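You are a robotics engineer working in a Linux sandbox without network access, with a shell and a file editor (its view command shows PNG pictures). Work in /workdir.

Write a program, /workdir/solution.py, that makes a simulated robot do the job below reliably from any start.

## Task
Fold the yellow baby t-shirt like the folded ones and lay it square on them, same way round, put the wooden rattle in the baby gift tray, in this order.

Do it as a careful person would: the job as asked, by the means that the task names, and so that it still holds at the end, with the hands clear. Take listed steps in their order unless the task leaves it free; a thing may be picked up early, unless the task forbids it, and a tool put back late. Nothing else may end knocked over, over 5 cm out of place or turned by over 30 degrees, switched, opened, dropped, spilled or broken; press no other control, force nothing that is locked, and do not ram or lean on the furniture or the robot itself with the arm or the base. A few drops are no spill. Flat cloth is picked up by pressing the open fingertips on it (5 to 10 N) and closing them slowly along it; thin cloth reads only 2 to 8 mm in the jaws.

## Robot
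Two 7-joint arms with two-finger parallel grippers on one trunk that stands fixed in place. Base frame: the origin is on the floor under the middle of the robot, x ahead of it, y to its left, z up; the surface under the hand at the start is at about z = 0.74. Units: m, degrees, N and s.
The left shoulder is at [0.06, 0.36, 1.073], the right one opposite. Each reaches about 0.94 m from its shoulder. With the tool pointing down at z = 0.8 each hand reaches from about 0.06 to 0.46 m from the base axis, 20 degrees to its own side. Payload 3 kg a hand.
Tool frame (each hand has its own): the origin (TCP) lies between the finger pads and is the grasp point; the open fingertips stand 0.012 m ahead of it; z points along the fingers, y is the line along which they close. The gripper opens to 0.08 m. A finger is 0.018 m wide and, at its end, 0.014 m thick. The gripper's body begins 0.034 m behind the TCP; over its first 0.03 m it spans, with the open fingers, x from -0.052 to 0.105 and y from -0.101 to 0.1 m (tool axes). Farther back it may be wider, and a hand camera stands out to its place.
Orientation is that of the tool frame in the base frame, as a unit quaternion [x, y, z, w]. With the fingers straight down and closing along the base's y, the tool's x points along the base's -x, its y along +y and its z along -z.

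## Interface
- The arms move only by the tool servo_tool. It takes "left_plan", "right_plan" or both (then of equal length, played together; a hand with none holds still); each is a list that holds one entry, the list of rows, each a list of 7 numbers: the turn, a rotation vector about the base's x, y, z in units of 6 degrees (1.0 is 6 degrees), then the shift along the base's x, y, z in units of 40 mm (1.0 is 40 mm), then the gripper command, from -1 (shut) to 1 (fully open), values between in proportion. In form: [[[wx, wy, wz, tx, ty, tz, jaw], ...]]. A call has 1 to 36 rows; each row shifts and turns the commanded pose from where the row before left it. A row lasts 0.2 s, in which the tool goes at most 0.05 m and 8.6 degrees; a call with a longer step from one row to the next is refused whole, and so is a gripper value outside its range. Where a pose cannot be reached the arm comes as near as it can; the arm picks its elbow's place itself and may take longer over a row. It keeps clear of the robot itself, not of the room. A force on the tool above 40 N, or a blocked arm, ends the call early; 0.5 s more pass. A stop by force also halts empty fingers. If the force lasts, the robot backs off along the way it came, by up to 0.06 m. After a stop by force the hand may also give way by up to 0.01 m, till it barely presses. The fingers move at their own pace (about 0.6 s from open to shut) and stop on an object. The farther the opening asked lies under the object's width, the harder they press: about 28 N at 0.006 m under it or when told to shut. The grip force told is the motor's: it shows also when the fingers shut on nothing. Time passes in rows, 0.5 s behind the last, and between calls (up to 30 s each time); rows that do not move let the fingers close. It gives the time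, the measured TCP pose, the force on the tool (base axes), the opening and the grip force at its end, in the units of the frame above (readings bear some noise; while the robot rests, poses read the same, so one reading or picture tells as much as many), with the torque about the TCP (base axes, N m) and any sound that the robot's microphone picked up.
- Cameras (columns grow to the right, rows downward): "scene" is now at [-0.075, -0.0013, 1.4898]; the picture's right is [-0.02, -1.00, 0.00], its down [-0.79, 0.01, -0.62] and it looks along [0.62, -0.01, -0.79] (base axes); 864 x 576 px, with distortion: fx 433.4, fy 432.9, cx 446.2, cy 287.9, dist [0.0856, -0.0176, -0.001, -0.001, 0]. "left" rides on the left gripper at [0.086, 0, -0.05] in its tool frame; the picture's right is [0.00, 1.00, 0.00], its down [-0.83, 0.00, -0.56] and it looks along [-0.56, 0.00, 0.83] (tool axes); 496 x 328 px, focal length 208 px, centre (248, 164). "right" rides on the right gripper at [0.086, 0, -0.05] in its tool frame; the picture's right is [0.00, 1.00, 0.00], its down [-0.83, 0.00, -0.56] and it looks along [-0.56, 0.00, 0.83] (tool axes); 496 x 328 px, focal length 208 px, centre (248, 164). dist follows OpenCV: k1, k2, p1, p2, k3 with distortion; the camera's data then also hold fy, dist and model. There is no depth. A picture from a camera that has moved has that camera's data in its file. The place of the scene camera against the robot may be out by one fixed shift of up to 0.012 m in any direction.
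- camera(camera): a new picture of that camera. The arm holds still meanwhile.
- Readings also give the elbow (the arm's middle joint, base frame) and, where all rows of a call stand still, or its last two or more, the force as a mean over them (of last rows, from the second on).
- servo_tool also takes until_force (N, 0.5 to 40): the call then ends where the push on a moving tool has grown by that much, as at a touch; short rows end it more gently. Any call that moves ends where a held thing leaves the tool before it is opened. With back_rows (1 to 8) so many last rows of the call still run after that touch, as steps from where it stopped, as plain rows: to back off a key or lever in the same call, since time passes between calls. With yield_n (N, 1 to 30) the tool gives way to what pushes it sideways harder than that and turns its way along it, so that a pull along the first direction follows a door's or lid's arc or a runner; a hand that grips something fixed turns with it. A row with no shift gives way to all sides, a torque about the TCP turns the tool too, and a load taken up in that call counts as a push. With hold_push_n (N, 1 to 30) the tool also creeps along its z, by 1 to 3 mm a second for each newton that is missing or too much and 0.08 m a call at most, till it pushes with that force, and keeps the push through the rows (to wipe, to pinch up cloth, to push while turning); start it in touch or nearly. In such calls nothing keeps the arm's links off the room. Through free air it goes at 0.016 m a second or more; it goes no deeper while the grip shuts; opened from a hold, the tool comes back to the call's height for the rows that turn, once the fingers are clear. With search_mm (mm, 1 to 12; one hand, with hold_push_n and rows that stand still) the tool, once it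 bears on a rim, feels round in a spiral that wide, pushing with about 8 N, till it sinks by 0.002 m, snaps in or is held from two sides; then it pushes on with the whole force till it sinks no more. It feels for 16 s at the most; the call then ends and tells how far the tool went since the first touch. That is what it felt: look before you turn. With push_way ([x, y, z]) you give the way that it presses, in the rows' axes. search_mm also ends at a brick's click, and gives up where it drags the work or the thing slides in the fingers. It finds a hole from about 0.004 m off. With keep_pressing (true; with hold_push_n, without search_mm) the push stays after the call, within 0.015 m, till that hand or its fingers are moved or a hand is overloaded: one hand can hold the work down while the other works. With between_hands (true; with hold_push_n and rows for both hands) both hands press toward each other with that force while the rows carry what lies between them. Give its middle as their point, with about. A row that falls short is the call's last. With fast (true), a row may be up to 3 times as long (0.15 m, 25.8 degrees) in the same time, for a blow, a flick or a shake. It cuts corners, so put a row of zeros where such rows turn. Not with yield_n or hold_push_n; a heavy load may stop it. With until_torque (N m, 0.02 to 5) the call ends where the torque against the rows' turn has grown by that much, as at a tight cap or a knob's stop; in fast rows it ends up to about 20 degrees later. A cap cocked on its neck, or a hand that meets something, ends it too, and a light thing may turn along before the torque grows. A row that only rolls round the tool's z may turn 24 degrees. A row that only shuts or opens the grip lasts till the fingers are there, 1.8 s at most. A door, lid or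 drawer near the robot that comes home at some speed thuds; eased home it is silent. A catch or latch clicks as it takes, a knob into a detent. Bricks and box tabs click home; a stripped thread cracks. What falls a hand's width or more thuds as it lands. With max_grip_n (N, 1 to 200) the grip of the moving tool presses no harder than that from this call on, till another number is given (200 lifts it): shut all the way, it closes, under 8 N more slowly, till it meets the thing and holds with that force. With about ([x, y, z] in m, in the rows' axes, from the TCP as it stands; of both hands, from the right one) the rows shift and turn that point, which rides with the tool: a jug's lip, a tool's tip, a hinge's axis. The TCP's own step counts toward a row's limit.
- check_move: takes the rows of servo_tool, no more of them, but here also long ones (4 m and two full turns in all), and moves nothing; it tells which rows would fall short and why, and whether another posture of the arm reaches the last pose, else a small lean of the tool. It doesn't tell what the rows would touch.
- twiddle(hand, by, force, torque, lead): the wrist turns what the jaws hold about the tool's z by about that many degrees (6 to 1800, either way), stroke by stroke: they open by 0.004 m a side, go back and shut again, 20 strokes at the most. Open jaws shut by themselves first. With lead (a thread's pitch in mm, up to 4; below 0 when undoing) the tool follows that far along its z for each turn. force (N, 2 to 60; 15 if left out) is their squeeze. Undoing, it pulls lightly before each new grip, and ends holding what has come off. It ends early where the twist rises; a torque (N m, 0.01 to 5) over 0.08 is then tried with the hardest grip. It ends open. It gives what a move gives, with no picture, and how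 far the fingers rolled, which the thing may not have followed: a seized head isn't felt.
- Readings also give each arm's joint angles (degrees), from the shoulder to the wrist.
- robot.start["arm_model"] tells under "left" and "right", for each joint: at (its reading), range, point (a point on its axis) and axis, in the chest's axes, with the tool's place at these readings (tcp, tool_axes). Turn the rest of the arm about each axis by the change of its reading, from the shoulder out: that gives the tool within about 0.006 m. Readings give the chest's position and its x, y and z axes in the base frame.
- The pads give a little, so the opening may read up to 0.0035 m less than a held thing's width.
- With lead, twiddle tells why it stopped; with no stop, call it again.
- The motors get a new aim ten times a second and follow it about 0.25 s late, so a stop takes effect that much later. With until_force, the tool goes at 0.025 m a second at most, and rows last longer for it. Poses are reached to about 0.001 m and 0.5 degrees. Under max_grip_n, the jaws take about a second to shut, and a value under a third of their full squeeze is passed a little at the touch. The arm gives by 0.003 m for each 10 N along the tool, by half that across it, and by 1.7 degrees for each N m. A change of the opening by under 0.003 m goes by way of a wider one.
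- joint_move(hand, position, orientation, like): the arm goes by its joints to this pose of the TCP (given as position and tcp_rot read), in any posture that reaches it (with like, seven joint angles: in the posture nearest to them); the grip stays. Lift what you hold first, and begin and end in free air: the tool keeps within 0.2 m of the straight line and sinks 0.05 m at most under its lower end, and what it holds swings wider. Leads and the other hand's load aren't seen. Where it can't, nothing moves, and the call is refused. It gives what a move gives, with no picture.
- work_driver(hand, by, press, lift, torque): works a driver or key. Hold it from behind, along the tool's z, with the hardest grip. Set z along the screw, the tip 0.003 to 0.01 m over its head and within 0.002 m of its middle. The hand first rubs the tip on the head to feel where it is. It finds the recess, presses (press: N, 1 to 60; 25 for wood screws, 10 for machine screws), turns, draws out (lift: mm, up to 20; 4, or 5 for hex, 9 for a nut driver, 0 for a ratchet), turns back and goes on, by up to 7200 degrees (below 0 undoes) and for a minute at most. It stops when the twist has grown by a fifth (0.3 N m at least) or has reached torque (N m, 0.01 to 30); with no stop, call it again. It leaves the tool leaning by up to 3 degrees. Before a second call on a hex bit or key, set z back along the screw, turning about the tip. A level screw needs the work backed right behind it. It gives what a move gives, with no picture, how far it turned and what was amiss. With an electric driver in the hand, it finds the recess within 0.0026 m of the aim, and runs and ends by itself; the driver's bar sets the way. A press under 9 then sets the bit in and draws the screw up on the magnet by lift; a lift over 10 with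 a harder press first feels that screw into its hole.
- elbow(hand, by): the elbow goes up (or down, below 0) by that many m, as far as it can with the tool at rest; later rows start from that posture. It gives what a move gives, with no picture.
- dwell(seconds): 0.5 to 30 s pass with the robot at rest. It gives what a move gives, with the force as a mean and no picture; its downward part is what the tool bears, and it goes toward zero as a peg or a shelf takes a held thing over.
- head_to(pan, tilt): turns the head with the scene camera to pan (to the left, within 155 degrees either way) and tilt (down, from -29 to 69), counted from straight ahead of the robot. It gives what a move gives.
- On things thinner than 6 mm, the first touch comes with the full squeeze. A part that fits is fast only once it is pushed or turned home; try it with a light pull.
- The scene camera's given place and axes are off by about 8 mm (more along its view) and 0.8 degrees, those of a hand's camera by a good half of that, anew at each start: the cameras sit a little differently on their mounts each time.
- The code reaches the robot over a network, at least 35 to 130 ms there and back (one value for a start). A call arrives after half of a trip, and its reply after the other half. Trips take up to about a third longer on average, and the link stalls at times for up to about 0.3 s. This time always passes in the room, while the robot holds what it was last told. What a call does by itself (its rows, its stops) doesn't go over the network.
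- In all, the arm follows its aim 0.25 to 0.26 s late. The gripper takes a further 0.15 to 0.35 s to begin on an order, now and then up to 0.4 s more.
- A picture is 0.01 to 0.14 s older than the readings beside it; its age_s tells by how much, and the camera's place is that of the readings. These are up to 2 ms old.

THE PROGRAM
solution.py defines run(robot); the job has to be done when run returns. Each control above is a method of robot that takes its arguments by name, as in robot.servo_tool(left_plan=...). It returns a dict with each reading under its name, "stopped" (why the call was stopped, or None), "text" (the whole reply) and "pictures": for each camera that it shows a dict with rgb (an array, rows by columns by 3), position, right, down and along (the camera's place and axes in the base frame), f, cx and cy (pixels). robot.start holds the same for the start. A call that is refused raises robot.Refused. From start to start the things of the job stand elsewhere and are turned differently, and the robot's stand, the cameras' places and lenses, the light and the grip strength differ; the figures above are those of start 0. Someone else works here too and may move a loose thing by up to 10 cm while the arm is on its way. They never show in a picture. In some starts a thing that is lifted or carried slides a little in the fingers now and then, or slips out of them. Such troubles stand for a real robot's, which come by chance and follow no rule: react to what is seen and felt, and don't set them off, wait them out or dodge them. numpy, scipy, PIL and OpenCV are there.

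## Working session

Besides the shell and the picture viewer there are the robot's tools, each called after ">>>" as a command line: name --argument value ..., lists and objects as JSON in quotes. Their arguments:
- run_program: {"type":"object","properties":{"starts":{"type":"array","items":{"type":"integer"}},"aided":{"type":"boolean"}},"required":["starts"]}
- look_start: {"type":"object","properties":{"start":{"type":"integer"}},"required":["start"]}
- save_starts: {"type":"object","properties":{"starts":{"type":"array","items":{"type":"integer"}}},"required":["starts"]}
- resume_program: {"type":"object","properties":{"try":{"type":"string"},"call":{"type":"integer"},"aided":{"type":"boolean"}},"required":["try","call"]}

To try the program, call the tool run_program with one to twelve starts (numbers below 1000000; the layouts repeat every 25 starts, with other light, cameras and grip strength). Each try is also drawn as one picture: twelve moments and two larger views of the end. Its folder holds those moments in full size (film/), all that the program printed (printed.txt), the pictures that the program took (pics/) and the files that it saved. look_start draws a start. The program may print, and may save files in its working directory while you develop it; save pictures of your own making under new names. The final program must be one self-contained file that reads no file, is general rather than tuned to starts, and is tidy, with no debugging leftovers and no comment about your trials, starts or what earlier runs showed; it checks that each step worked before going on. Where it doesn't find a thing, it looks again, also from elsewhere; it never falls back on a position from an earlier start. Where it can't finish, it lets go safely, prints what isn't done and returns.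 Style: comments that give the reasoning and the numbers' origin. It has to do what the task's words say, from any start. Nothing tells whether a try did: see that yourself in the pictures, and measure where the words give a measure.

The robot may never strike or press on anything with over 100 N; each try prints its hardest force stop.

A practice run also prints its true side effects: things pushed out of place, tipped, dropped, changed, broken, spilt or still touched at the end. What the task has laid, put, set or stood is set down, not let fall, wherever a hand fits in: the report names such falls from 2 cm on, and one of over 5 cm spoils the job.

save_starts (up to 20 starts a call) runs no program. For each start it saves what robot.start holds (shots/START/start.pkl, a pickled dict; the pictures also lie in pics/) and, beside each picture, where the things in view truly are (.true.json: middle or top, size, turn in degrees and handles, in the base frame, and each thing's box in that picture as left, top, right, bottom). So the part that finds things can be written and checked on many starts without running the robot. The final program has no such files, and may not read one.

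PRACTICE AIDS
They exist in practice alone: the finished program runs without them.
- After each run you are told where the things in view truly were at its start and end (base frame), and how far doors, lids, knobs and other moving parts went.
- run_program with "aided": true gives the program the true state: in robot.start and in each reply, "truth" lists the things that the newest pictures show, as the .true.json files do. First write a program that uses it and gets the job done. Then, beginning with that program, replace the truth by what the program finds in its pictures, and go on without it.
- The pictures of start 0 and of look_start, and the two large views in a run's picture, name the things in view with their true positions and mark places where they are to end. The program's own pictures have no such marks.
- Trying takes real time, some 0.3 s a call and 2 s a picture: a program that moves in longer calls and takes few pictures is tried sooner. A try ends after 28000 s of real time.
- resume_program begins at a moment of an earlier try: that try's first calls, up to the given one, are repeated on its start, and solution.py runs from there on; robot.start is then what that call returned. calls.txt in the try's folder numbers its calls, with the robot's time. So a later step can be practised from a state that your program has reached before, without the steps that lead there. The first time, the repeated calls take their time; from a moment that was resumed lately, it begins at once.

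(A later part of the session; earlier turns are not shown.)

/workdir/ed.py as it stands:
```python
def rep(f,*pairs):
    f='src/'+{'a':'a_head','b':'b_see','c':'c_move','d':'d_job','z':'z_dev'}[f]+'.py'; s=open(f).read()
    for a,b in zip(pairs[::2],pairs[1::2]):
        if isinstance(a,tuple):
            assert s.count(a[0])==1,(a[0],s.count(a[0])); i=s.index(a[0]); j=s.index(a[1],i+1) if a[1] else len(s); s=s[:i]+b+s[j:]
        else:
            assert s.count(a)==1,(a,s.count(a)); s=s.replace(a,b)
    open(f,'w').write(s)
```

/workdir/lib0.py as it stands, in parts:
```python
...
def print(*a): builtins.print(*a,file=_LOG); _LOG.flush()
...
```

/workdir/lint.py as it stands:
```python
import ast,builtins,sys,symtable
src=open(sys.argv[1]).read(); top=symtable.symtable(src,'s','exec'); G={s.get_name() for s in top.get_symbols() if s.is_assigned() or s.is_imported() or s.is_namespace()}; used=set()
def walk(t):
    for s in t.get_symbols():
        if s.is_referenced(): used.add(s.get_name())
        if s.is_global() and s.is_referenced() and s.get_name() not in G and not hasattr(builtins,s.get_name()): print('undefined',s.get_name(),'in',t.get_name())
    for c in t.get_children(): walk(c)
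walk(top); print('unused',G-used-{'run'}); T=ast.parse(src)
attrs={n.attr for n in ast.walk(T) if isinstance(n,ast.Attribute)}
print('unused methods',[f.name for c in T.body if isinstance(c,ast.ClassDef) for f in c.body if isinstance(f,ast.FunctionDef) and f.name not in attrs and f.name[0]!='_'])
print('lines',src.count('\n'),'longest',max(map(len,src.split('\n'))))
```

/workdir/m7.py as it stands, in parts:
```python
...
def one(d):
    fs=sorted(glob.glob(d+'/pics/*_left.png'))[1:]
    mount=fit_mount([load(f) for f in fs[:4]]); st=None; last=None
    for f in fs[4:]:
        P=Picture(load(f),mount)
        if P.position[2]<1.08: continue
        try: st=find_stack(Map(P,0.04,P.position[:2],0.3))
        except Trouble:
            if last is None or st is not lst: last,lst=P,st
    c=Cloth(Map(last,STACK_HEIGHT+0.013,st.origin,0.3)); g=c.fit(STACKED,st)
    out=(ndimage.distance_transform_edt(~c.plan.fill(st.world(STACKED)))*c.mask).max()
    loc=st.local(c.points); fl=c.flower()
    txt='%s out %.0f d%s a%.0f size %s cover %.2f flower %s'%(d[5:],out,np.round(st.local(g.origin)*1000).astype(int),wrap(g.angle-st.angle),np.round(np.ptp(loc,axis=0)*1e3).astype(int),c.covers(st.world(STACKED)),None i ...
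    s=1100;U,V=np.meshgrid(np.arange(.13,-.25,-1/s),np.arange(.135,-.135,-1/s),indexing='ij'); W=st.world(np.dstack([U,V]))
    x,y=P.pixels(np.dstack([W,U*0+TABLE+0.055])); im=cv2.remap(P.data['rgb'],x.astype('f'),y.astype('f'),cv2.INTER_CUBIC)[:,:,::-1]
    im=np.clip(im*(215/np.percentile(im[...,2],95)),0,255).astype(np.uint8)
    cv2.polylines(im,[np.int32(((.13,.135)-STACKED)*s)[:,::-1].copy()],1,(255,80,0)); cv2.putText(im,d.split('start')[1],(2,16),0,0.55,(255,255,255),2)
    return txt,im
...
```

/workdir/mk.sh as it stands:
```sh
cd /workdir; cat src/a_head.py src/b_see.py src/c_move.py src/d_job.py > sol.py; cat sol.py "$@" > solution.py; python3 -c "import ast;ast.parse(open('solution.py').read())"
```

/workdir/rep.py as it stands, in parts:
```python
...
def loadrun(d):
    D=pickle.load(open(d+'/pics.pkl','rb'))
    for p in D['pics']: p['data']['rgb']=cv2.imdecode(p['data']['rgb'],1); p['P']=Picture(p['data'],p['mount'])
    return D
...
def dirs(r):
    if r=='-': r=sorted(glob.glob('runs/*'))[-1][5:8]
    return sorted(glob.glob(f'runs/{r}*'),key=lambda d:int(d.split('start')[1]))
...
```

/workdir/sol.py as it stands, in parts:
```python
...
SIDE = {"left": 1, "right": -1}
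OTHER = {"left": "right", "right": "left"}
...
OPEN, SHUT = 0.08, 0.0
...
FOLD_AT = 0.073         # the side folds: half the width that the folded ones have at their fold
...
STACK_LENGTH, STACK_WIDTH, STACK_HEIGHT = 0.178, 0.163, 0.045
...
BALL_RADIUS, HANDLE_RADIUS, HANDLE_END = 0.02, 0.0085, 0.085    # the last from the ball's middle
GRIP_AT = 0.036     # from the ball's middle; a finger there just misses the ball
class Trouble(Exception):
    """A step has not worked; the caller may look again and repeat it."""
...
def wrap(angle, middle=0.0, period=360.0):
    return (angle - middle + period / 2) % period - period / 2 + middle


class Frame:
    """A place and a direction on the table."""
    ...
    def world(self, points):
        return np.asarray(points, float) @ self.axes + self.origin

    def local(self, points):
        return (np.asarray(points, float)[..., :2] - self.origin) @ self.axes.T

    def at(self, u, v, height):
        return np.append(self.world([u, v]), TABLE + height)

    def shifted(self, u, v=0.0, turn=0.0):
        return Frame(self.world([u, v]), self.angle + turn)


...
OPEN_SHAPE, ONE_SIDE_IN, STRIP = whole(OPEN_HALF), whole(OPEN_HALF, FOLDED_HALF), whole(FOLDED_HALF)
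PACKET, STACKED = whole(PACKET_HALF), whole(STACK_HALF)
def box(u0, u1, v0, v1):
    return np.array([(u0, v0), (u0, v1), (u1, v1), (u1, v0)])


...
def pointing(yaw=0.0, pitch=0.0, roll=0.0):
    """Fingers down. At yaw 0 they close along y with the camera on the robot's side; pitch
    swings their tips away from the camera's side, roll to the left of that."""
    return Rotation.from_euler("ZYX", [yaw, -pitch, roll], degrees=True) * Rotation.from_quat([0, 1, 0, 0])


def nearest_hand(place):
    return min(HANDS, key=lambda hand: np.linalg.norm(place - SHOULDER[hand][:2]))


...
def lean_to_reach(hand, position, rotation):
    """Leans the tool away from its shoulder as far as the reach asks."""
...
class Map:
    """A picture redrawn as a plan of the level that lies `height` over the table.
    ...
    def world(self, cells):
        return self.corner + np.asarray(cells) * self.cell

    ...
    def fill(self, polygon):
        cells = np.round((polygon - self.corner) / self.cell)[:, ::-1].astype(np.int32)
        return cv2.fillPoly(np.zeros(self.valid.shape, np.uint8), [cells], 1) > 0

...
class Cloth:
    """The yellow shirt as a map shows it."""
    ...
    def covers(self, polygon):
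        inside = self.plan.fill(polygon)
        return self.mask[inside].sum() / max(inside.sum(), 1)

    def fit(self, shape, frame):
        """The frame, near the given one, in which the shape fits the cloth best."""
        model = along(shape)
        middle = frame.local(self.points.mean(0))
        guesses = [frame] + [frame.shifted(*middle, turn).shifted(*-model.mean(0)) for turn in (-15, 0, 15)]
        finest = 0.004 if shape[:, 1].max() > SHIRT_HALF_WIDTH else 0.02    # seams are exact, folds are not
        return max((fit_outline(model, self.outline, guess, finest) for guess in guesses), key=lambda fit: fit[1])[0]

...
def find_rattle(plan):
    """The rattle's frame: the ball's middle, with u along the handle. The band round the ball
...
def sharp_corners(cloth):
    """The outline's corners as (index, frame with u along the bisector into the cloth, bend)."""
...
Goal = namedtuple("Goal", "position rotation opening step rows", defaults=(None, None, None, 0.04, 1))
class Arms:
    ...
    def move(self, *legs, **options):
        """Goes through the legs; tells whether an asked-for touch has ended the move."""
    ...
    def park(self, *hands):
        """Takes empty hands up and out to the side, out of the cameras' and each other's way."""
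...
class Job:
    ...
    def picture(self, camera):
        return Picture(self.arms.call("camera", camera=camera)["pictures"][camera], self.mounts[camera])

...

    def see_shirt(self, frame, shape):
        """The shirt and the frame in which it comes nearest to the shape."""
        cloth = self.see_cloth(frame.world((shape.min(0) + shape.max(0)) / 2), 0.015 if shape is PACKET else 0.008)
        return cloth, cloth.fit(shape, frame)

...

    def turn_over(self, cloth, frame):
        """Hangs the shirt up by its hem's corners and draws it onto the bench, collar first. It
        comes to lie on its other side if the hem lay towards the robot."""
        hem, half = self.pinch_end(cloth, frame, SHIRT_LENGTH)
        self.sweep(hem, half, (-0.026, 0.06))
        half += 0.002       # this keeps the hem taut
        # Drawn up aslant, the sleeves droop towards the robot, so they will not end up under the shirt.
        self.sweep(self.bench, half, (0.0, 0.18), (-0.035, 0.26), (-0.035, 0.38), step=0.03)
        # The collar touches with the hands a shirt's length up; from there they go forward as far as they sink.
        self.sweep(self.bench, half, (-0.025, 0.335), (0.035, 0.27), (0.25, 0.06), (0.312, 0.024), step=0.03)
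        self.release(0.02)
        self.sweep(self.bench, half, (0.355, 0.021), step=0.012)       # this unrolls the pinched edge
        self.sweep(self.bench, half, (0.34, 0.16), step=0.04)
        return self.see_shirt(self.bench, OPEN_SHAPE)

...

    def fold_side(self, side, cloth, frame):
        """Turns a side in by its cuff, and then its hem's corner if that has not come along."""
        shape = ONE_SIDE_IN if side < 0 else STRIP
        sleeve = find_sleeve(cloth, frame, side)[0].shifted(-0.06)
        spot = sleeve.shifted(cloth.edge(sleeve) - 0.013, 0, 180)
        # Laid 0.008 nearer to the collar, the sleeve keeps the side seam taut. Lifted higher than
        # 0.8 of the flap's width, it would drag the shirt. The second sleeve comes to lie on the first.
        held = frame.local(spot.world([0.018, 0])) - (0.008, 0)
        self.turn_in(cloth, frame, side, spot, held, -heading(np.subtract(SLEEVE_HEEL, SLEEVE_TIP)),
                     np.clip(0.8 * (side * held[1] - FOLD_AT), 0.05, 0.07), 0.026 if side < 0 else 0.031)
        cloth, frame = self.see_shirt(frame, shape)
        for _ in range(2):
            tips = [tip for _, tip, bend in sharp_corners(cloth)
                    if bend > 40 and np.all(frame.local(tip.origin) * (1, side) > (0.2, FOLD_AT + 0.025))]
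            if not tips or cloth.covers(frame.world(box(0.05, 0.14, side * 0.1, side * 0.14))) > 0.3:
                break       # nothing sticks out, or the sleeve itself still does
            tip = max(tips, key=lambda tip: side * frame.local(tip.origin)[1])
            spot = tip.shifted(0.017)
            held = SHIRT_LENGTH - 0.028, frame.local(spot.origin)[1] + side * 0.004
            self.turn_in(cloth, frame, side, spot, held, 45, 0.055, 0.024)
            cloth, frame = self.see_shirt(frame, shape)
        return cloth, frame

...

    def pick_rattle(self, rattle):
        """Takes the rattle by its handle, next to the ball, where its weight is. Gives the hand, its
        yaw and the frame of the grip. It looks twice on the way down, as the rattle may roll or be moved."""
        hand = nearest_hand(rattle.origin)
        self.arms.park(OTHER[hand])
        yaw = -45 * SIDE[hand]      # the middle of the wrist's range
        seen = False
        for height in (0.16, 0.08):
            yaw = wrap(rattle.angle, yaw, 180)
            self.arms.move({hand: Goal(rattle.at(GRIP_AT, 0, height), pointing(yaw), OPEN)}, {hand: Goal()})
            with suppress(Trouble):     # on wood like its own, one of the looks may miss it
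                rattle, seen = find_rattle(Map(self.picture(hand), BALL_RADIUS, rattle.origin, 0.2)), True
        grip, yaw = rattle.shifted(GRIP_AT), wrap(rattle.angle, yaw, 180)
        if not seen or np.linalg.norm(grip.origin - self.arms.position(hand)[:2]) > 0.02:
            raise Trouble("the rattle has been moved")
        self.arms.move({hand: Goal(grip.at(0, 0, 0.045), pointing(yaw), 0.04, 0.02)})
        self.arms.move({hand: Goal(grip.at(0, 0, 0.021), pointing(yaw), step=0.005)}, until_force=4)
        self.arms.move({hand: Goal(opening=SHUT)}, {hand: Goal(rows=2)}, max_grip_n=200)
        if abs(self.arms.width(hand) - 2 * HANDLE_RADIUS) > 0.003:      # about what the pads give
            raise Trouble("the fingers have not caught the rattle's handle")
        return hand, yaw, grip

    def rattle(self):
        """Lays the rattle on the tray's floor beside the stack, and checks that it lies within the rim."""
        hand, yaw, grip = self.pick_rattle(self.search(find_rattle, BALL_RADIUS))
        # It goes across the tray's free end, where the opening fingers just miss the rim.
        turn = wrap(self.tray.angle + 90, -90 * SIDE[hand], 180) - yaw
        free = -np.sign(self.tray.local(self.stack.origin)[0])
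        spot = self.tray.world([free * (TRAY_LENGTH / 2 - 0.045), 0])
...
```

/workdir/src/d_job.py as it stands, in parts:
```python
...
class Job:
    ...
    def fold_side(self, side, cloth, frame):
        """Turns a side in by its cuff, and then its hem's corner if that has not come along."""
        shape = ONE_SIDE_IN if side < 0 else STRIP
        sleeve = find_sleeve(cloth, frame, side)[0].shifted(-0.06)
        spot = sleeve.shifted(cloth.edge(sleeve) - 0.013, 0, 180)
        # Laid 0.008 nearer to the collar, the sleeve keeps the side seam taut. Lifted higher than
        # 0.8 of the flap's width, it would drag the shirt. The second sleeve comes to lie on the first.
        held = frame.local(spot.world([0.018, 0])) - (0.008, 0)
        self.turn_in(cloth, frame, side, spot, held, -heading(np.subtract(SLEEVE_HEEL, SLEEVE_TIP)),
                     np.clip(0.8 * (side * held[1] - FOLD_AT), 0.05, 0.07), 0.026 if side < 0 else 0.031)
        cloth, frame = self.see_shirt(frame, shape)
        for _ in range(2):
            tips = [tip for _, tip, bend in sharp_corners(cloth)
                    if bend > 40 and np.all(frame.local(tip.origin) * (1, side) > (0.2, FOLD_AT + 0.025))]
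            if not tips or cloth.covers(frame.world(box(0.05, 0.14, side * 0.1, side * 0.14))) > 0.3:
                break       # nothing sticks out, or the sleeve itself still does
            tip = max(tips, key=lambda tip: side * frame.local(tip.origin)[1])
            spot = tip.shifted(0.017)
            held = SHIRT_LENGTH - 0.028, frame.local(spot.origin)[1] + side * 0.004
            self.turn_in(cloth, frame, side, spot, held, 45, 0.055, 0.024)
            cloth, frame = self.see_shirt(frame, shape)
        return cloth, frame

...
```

View /workdir/v/c.jpg

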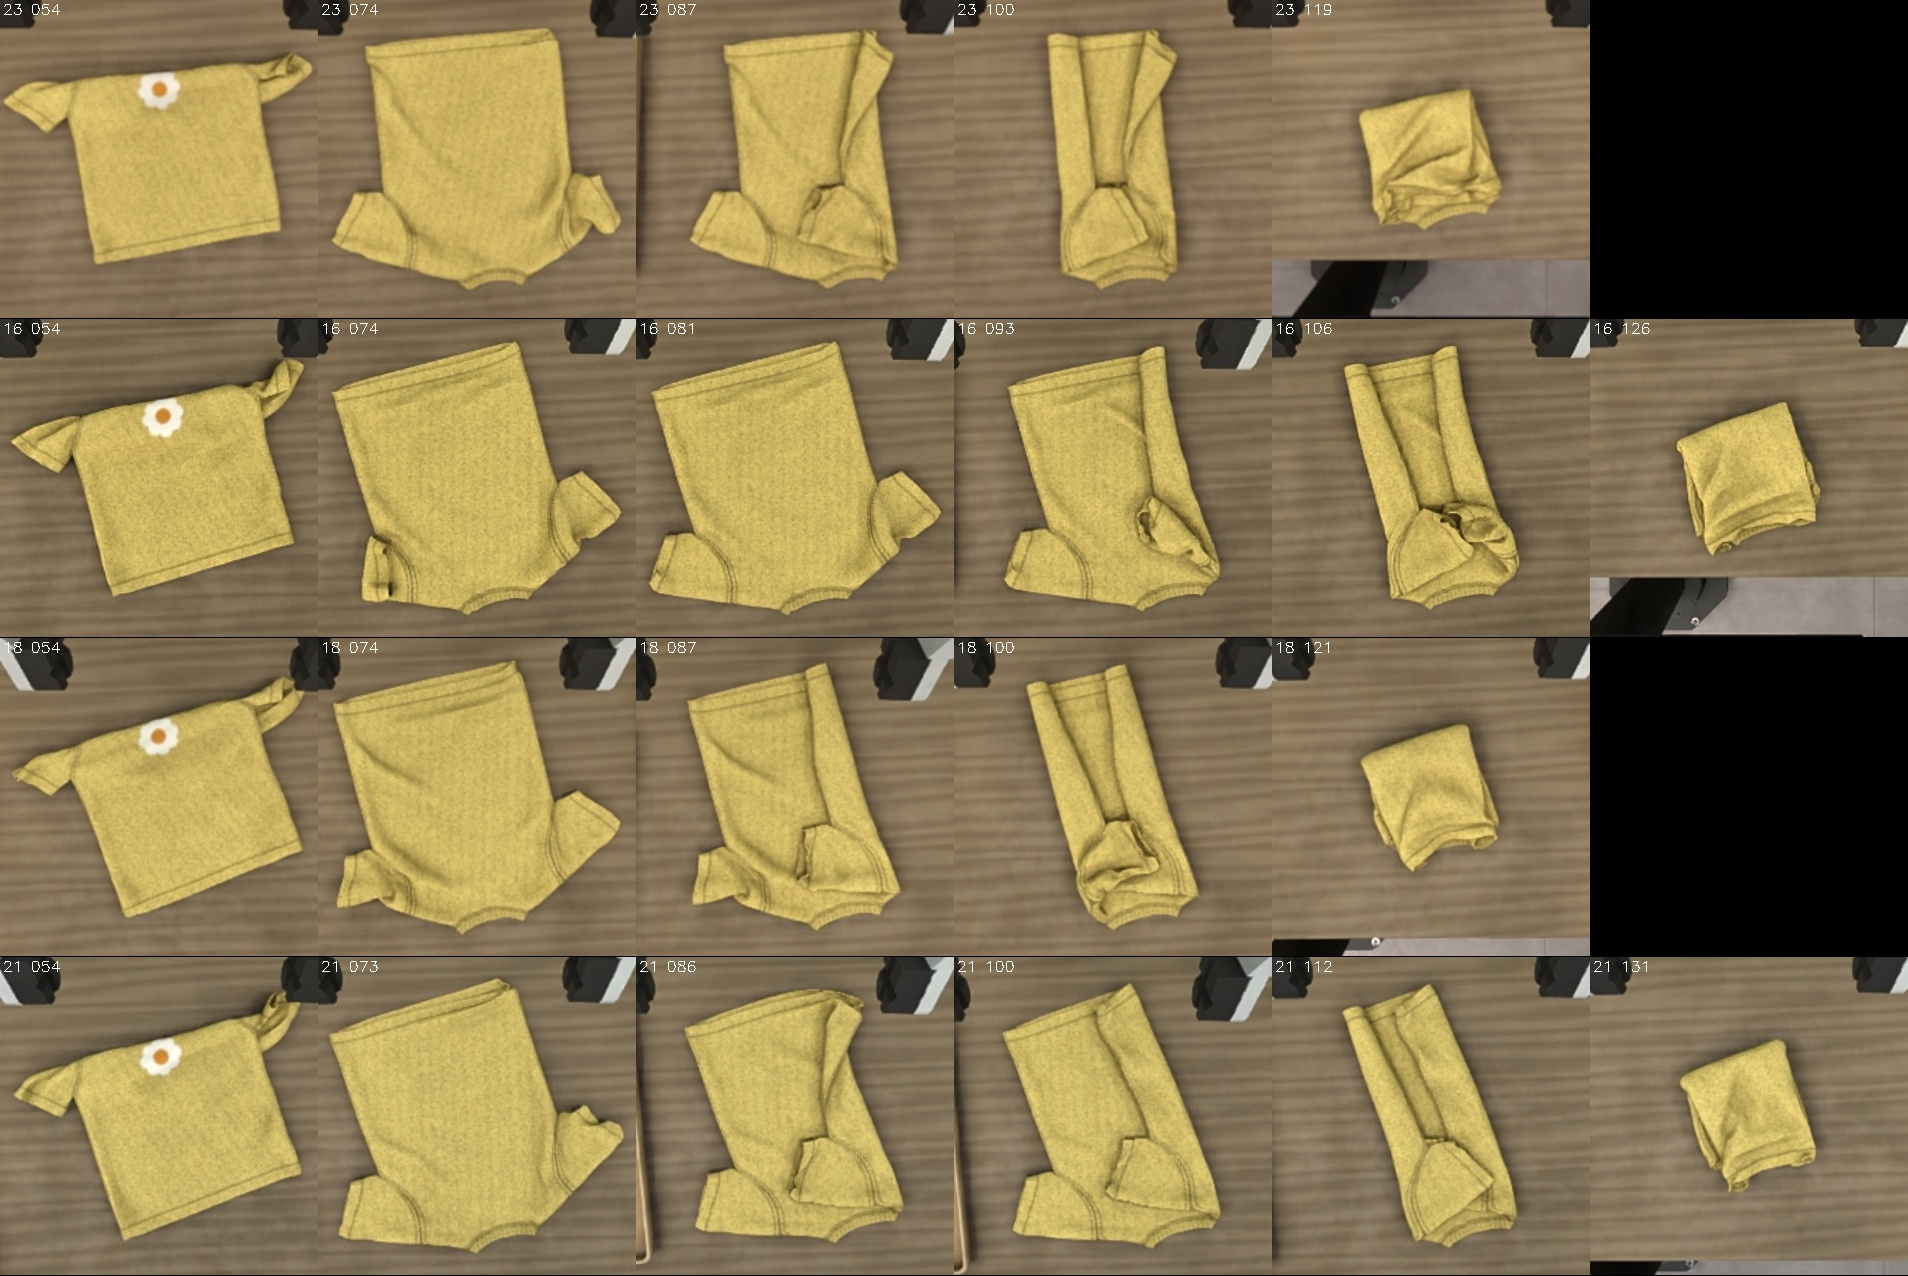

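```bash
cd /workdir && cat > p.py <<'EOF'
from ed import rep
rep('d',
('''    def pick_rattle''','''        self.arms.move({hand: Goal(opening=SHUT)}, {hand: Goal(rows=2)}, max_grip_n=200)'''),
'''    def pick_rattle(self, rattle):
        """Takes the rattle by its handle, next to the ball, where its weight is. Gives the hand, its
        yaw and the frame of the grip."""
        hand = nearest_hand(rattle.origin)
        self.arms.park(OTHER[hand])
        yaw = wrap(rattle.angle, -45 * SIDE[hand], 180)     # near the middle of the wrist's range

        def aim(back, opening, step=0.04):
            # Drawn back along its fingers, the hand keeps the rattle in view however far it has to lean.
            place = rattle.at(GRIP_AT, 0, 0.021)
            rotation = lean_to_reach(hand, place, pointing(yaw))
            return {hand: Goal(place - rotation.apply([0, 0, back]), rotation, opening, step)}

        # The overview may be 0.03 off, and the rattle may roll or be moved. Two close looks agree to 0.006.
        sightings = []
        for back in (0.16, 0.09, 0.12, 0.2):
            self.arms.move(aim(back, OPEN), {hand: Goal()})
            with suppress(Trouble):     # on wood like its own, a look may miss it
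                rattle = find_rattle(Map(self.picture(hand), BALL_RADIUS, rattle.origin, 0.2))
                yaw = wrap(rattle.angle, yaw, 180)
                sightings.append(rattle.world([GRIP_AT, 0]))
            if len(sightings) > 1 and np.linalg.norm(sightings[-1] - sightings[-2]) < 0.01:
                break
        if not sightings:
            raise Trouble("the hand's camera does not find the rattle")
        self.arms.move(aim(0.06, 0.04), aim(0.027, 0.04, 0.02))
        self.arms.move(aim(0.0, 0.04, 0.005), until_force=4)
'''
,"        return hand, yaw, grip\n","        return hand, yaw, rattle.shifted(GRIP_AT)\n")
EOF
cp sol.py sol_pre.py; python3 p.py; bash mk.sh; python3 lint.py sol.py; python3 mock.py sol_pre sol runs/048_start304
cat > t30.py <<'EOF'
# hem-end protrusion after each side fold, against the final result
from rep import *
from multiprocessing import Pool
def one(d):
    try: D=loadrun(d); f=Frame(*D['job']['bench']); st=Frame(*D['job']['stack'])
    except Exception: return ''
    o=[]
    for p in D['pics']:
      try:
        if p['cam']=='right' and p['tag'].endswith('see_shirt') and ('fold_side' in p['tag'] or 'turn_over' in p['tag']):
            c=Cloth(Map(p['P'],0.008,f.world([.17,0]),0.3))
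            if 'turn_over' in p['tag']: f=c.fit(OPEN_SHAPE,Frame(*D['job']['bench'])); o=[]; continue
            side=-1 if c.covers(f.world(box(.05,.14,.1,.14)))>.5 else 1
            f=c.fit(ONE_SIDE_IN if side<0 else STRIP,f)
            T=[(f.local(t.origin)*(1,side),b) for _,t,b in sharp_corners(c)]
            T=[(round(1000*(t[1]-FOLD_AT)),round(1000*t[0]),round(b)) for t,b in T if t[0]>.2 and t[1]>0.03 and b>40]
            o.append('%s%s'%('R' if side<0 else 'L',max(T,default=None)))
        if p['cam']=='left' and p['tag']=='carry':
            c=Cloth(Map(p['P'],STACK_HEIGHT+0.013,st.origin,0.3))
            o.append('out %.0f'%(ndimage.distance_transform_edt(~c.plan.fill(st.world(STACKED)))*c.mask).max())
      except Trouble: pass
    return d[5:]+' '+' '.join(o).replace(', ',',')
with Pool(4) as P:
    for l in P.map(one,[d for r in sys.argv[1:] for d in dirs(r)]): print(l)
EOF
python3 t30.py 044 045 046 048 052
```

```text
unused set()
unused methods []
lines 1243 longest 120
runs/048_start304 146 146 99
044_start200 
044_start202 
044_start203 
044_start204 
044_start206 
044_start208 
044_start209 
044_start210 
044_start211 
044_start212 
044_start2005 
044_start9001 
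045_start202 
046_start202 
048_start25 R(-1,334,58) L(-13,350,58) out 10
048_start27 R(-1,338,59) L(-10,341,68) out 15
048_start301 R(-1,335,67) L(-3,338,73) out 17
048_start303 R(14,336,63) L(-1,347,60) out 22
048_start304 R(32,290,61) R(-6,336,67) L(-7,343,56) out 9
048_start305 R(8,342,70) L(-1,347,59) out 17
048_start306 R(42,288,73) R(-12,341,58) L(-9,343,66) out 7
048_start308 R(36,289,46) R(-17,341,67) L(-10,351,59) out 6
048_start309 R(-1,340,53) L(5,343,65) out 15
048_start310 R(31,294,63) R(-13,340,71) L(-9,344,66) out 11
048_start312 R(39,295,61) R(-13,339,71) L(-6,342,60) out 15
048_start314 R(1,345,70) L(-8,346,61) out 18
052_start30 R(-1,339,68) L(-4,346,66) out 18
052_start305 R(34,325,63) R(-17,337,55) L(-5,341,47) out 16
052_start405 R(1,346,67) L(-5,344,71) out 18
052_start430 R(-1,342,58) L(-5,343,73) out 6
052_start455 R(0,337,59) L(-1,339,66) out 11
052_start480 R(1,338,71) L(-6,340,69) out 14
```

```bash
cd /workdir && sed -i 's/(0.2, FOLD_AT + 0.025))/(0.2, FOLD_AT + 0.013))/' src/d_job.py && bash mk.sh src/z_dev.py
```

```text
(no output)
```

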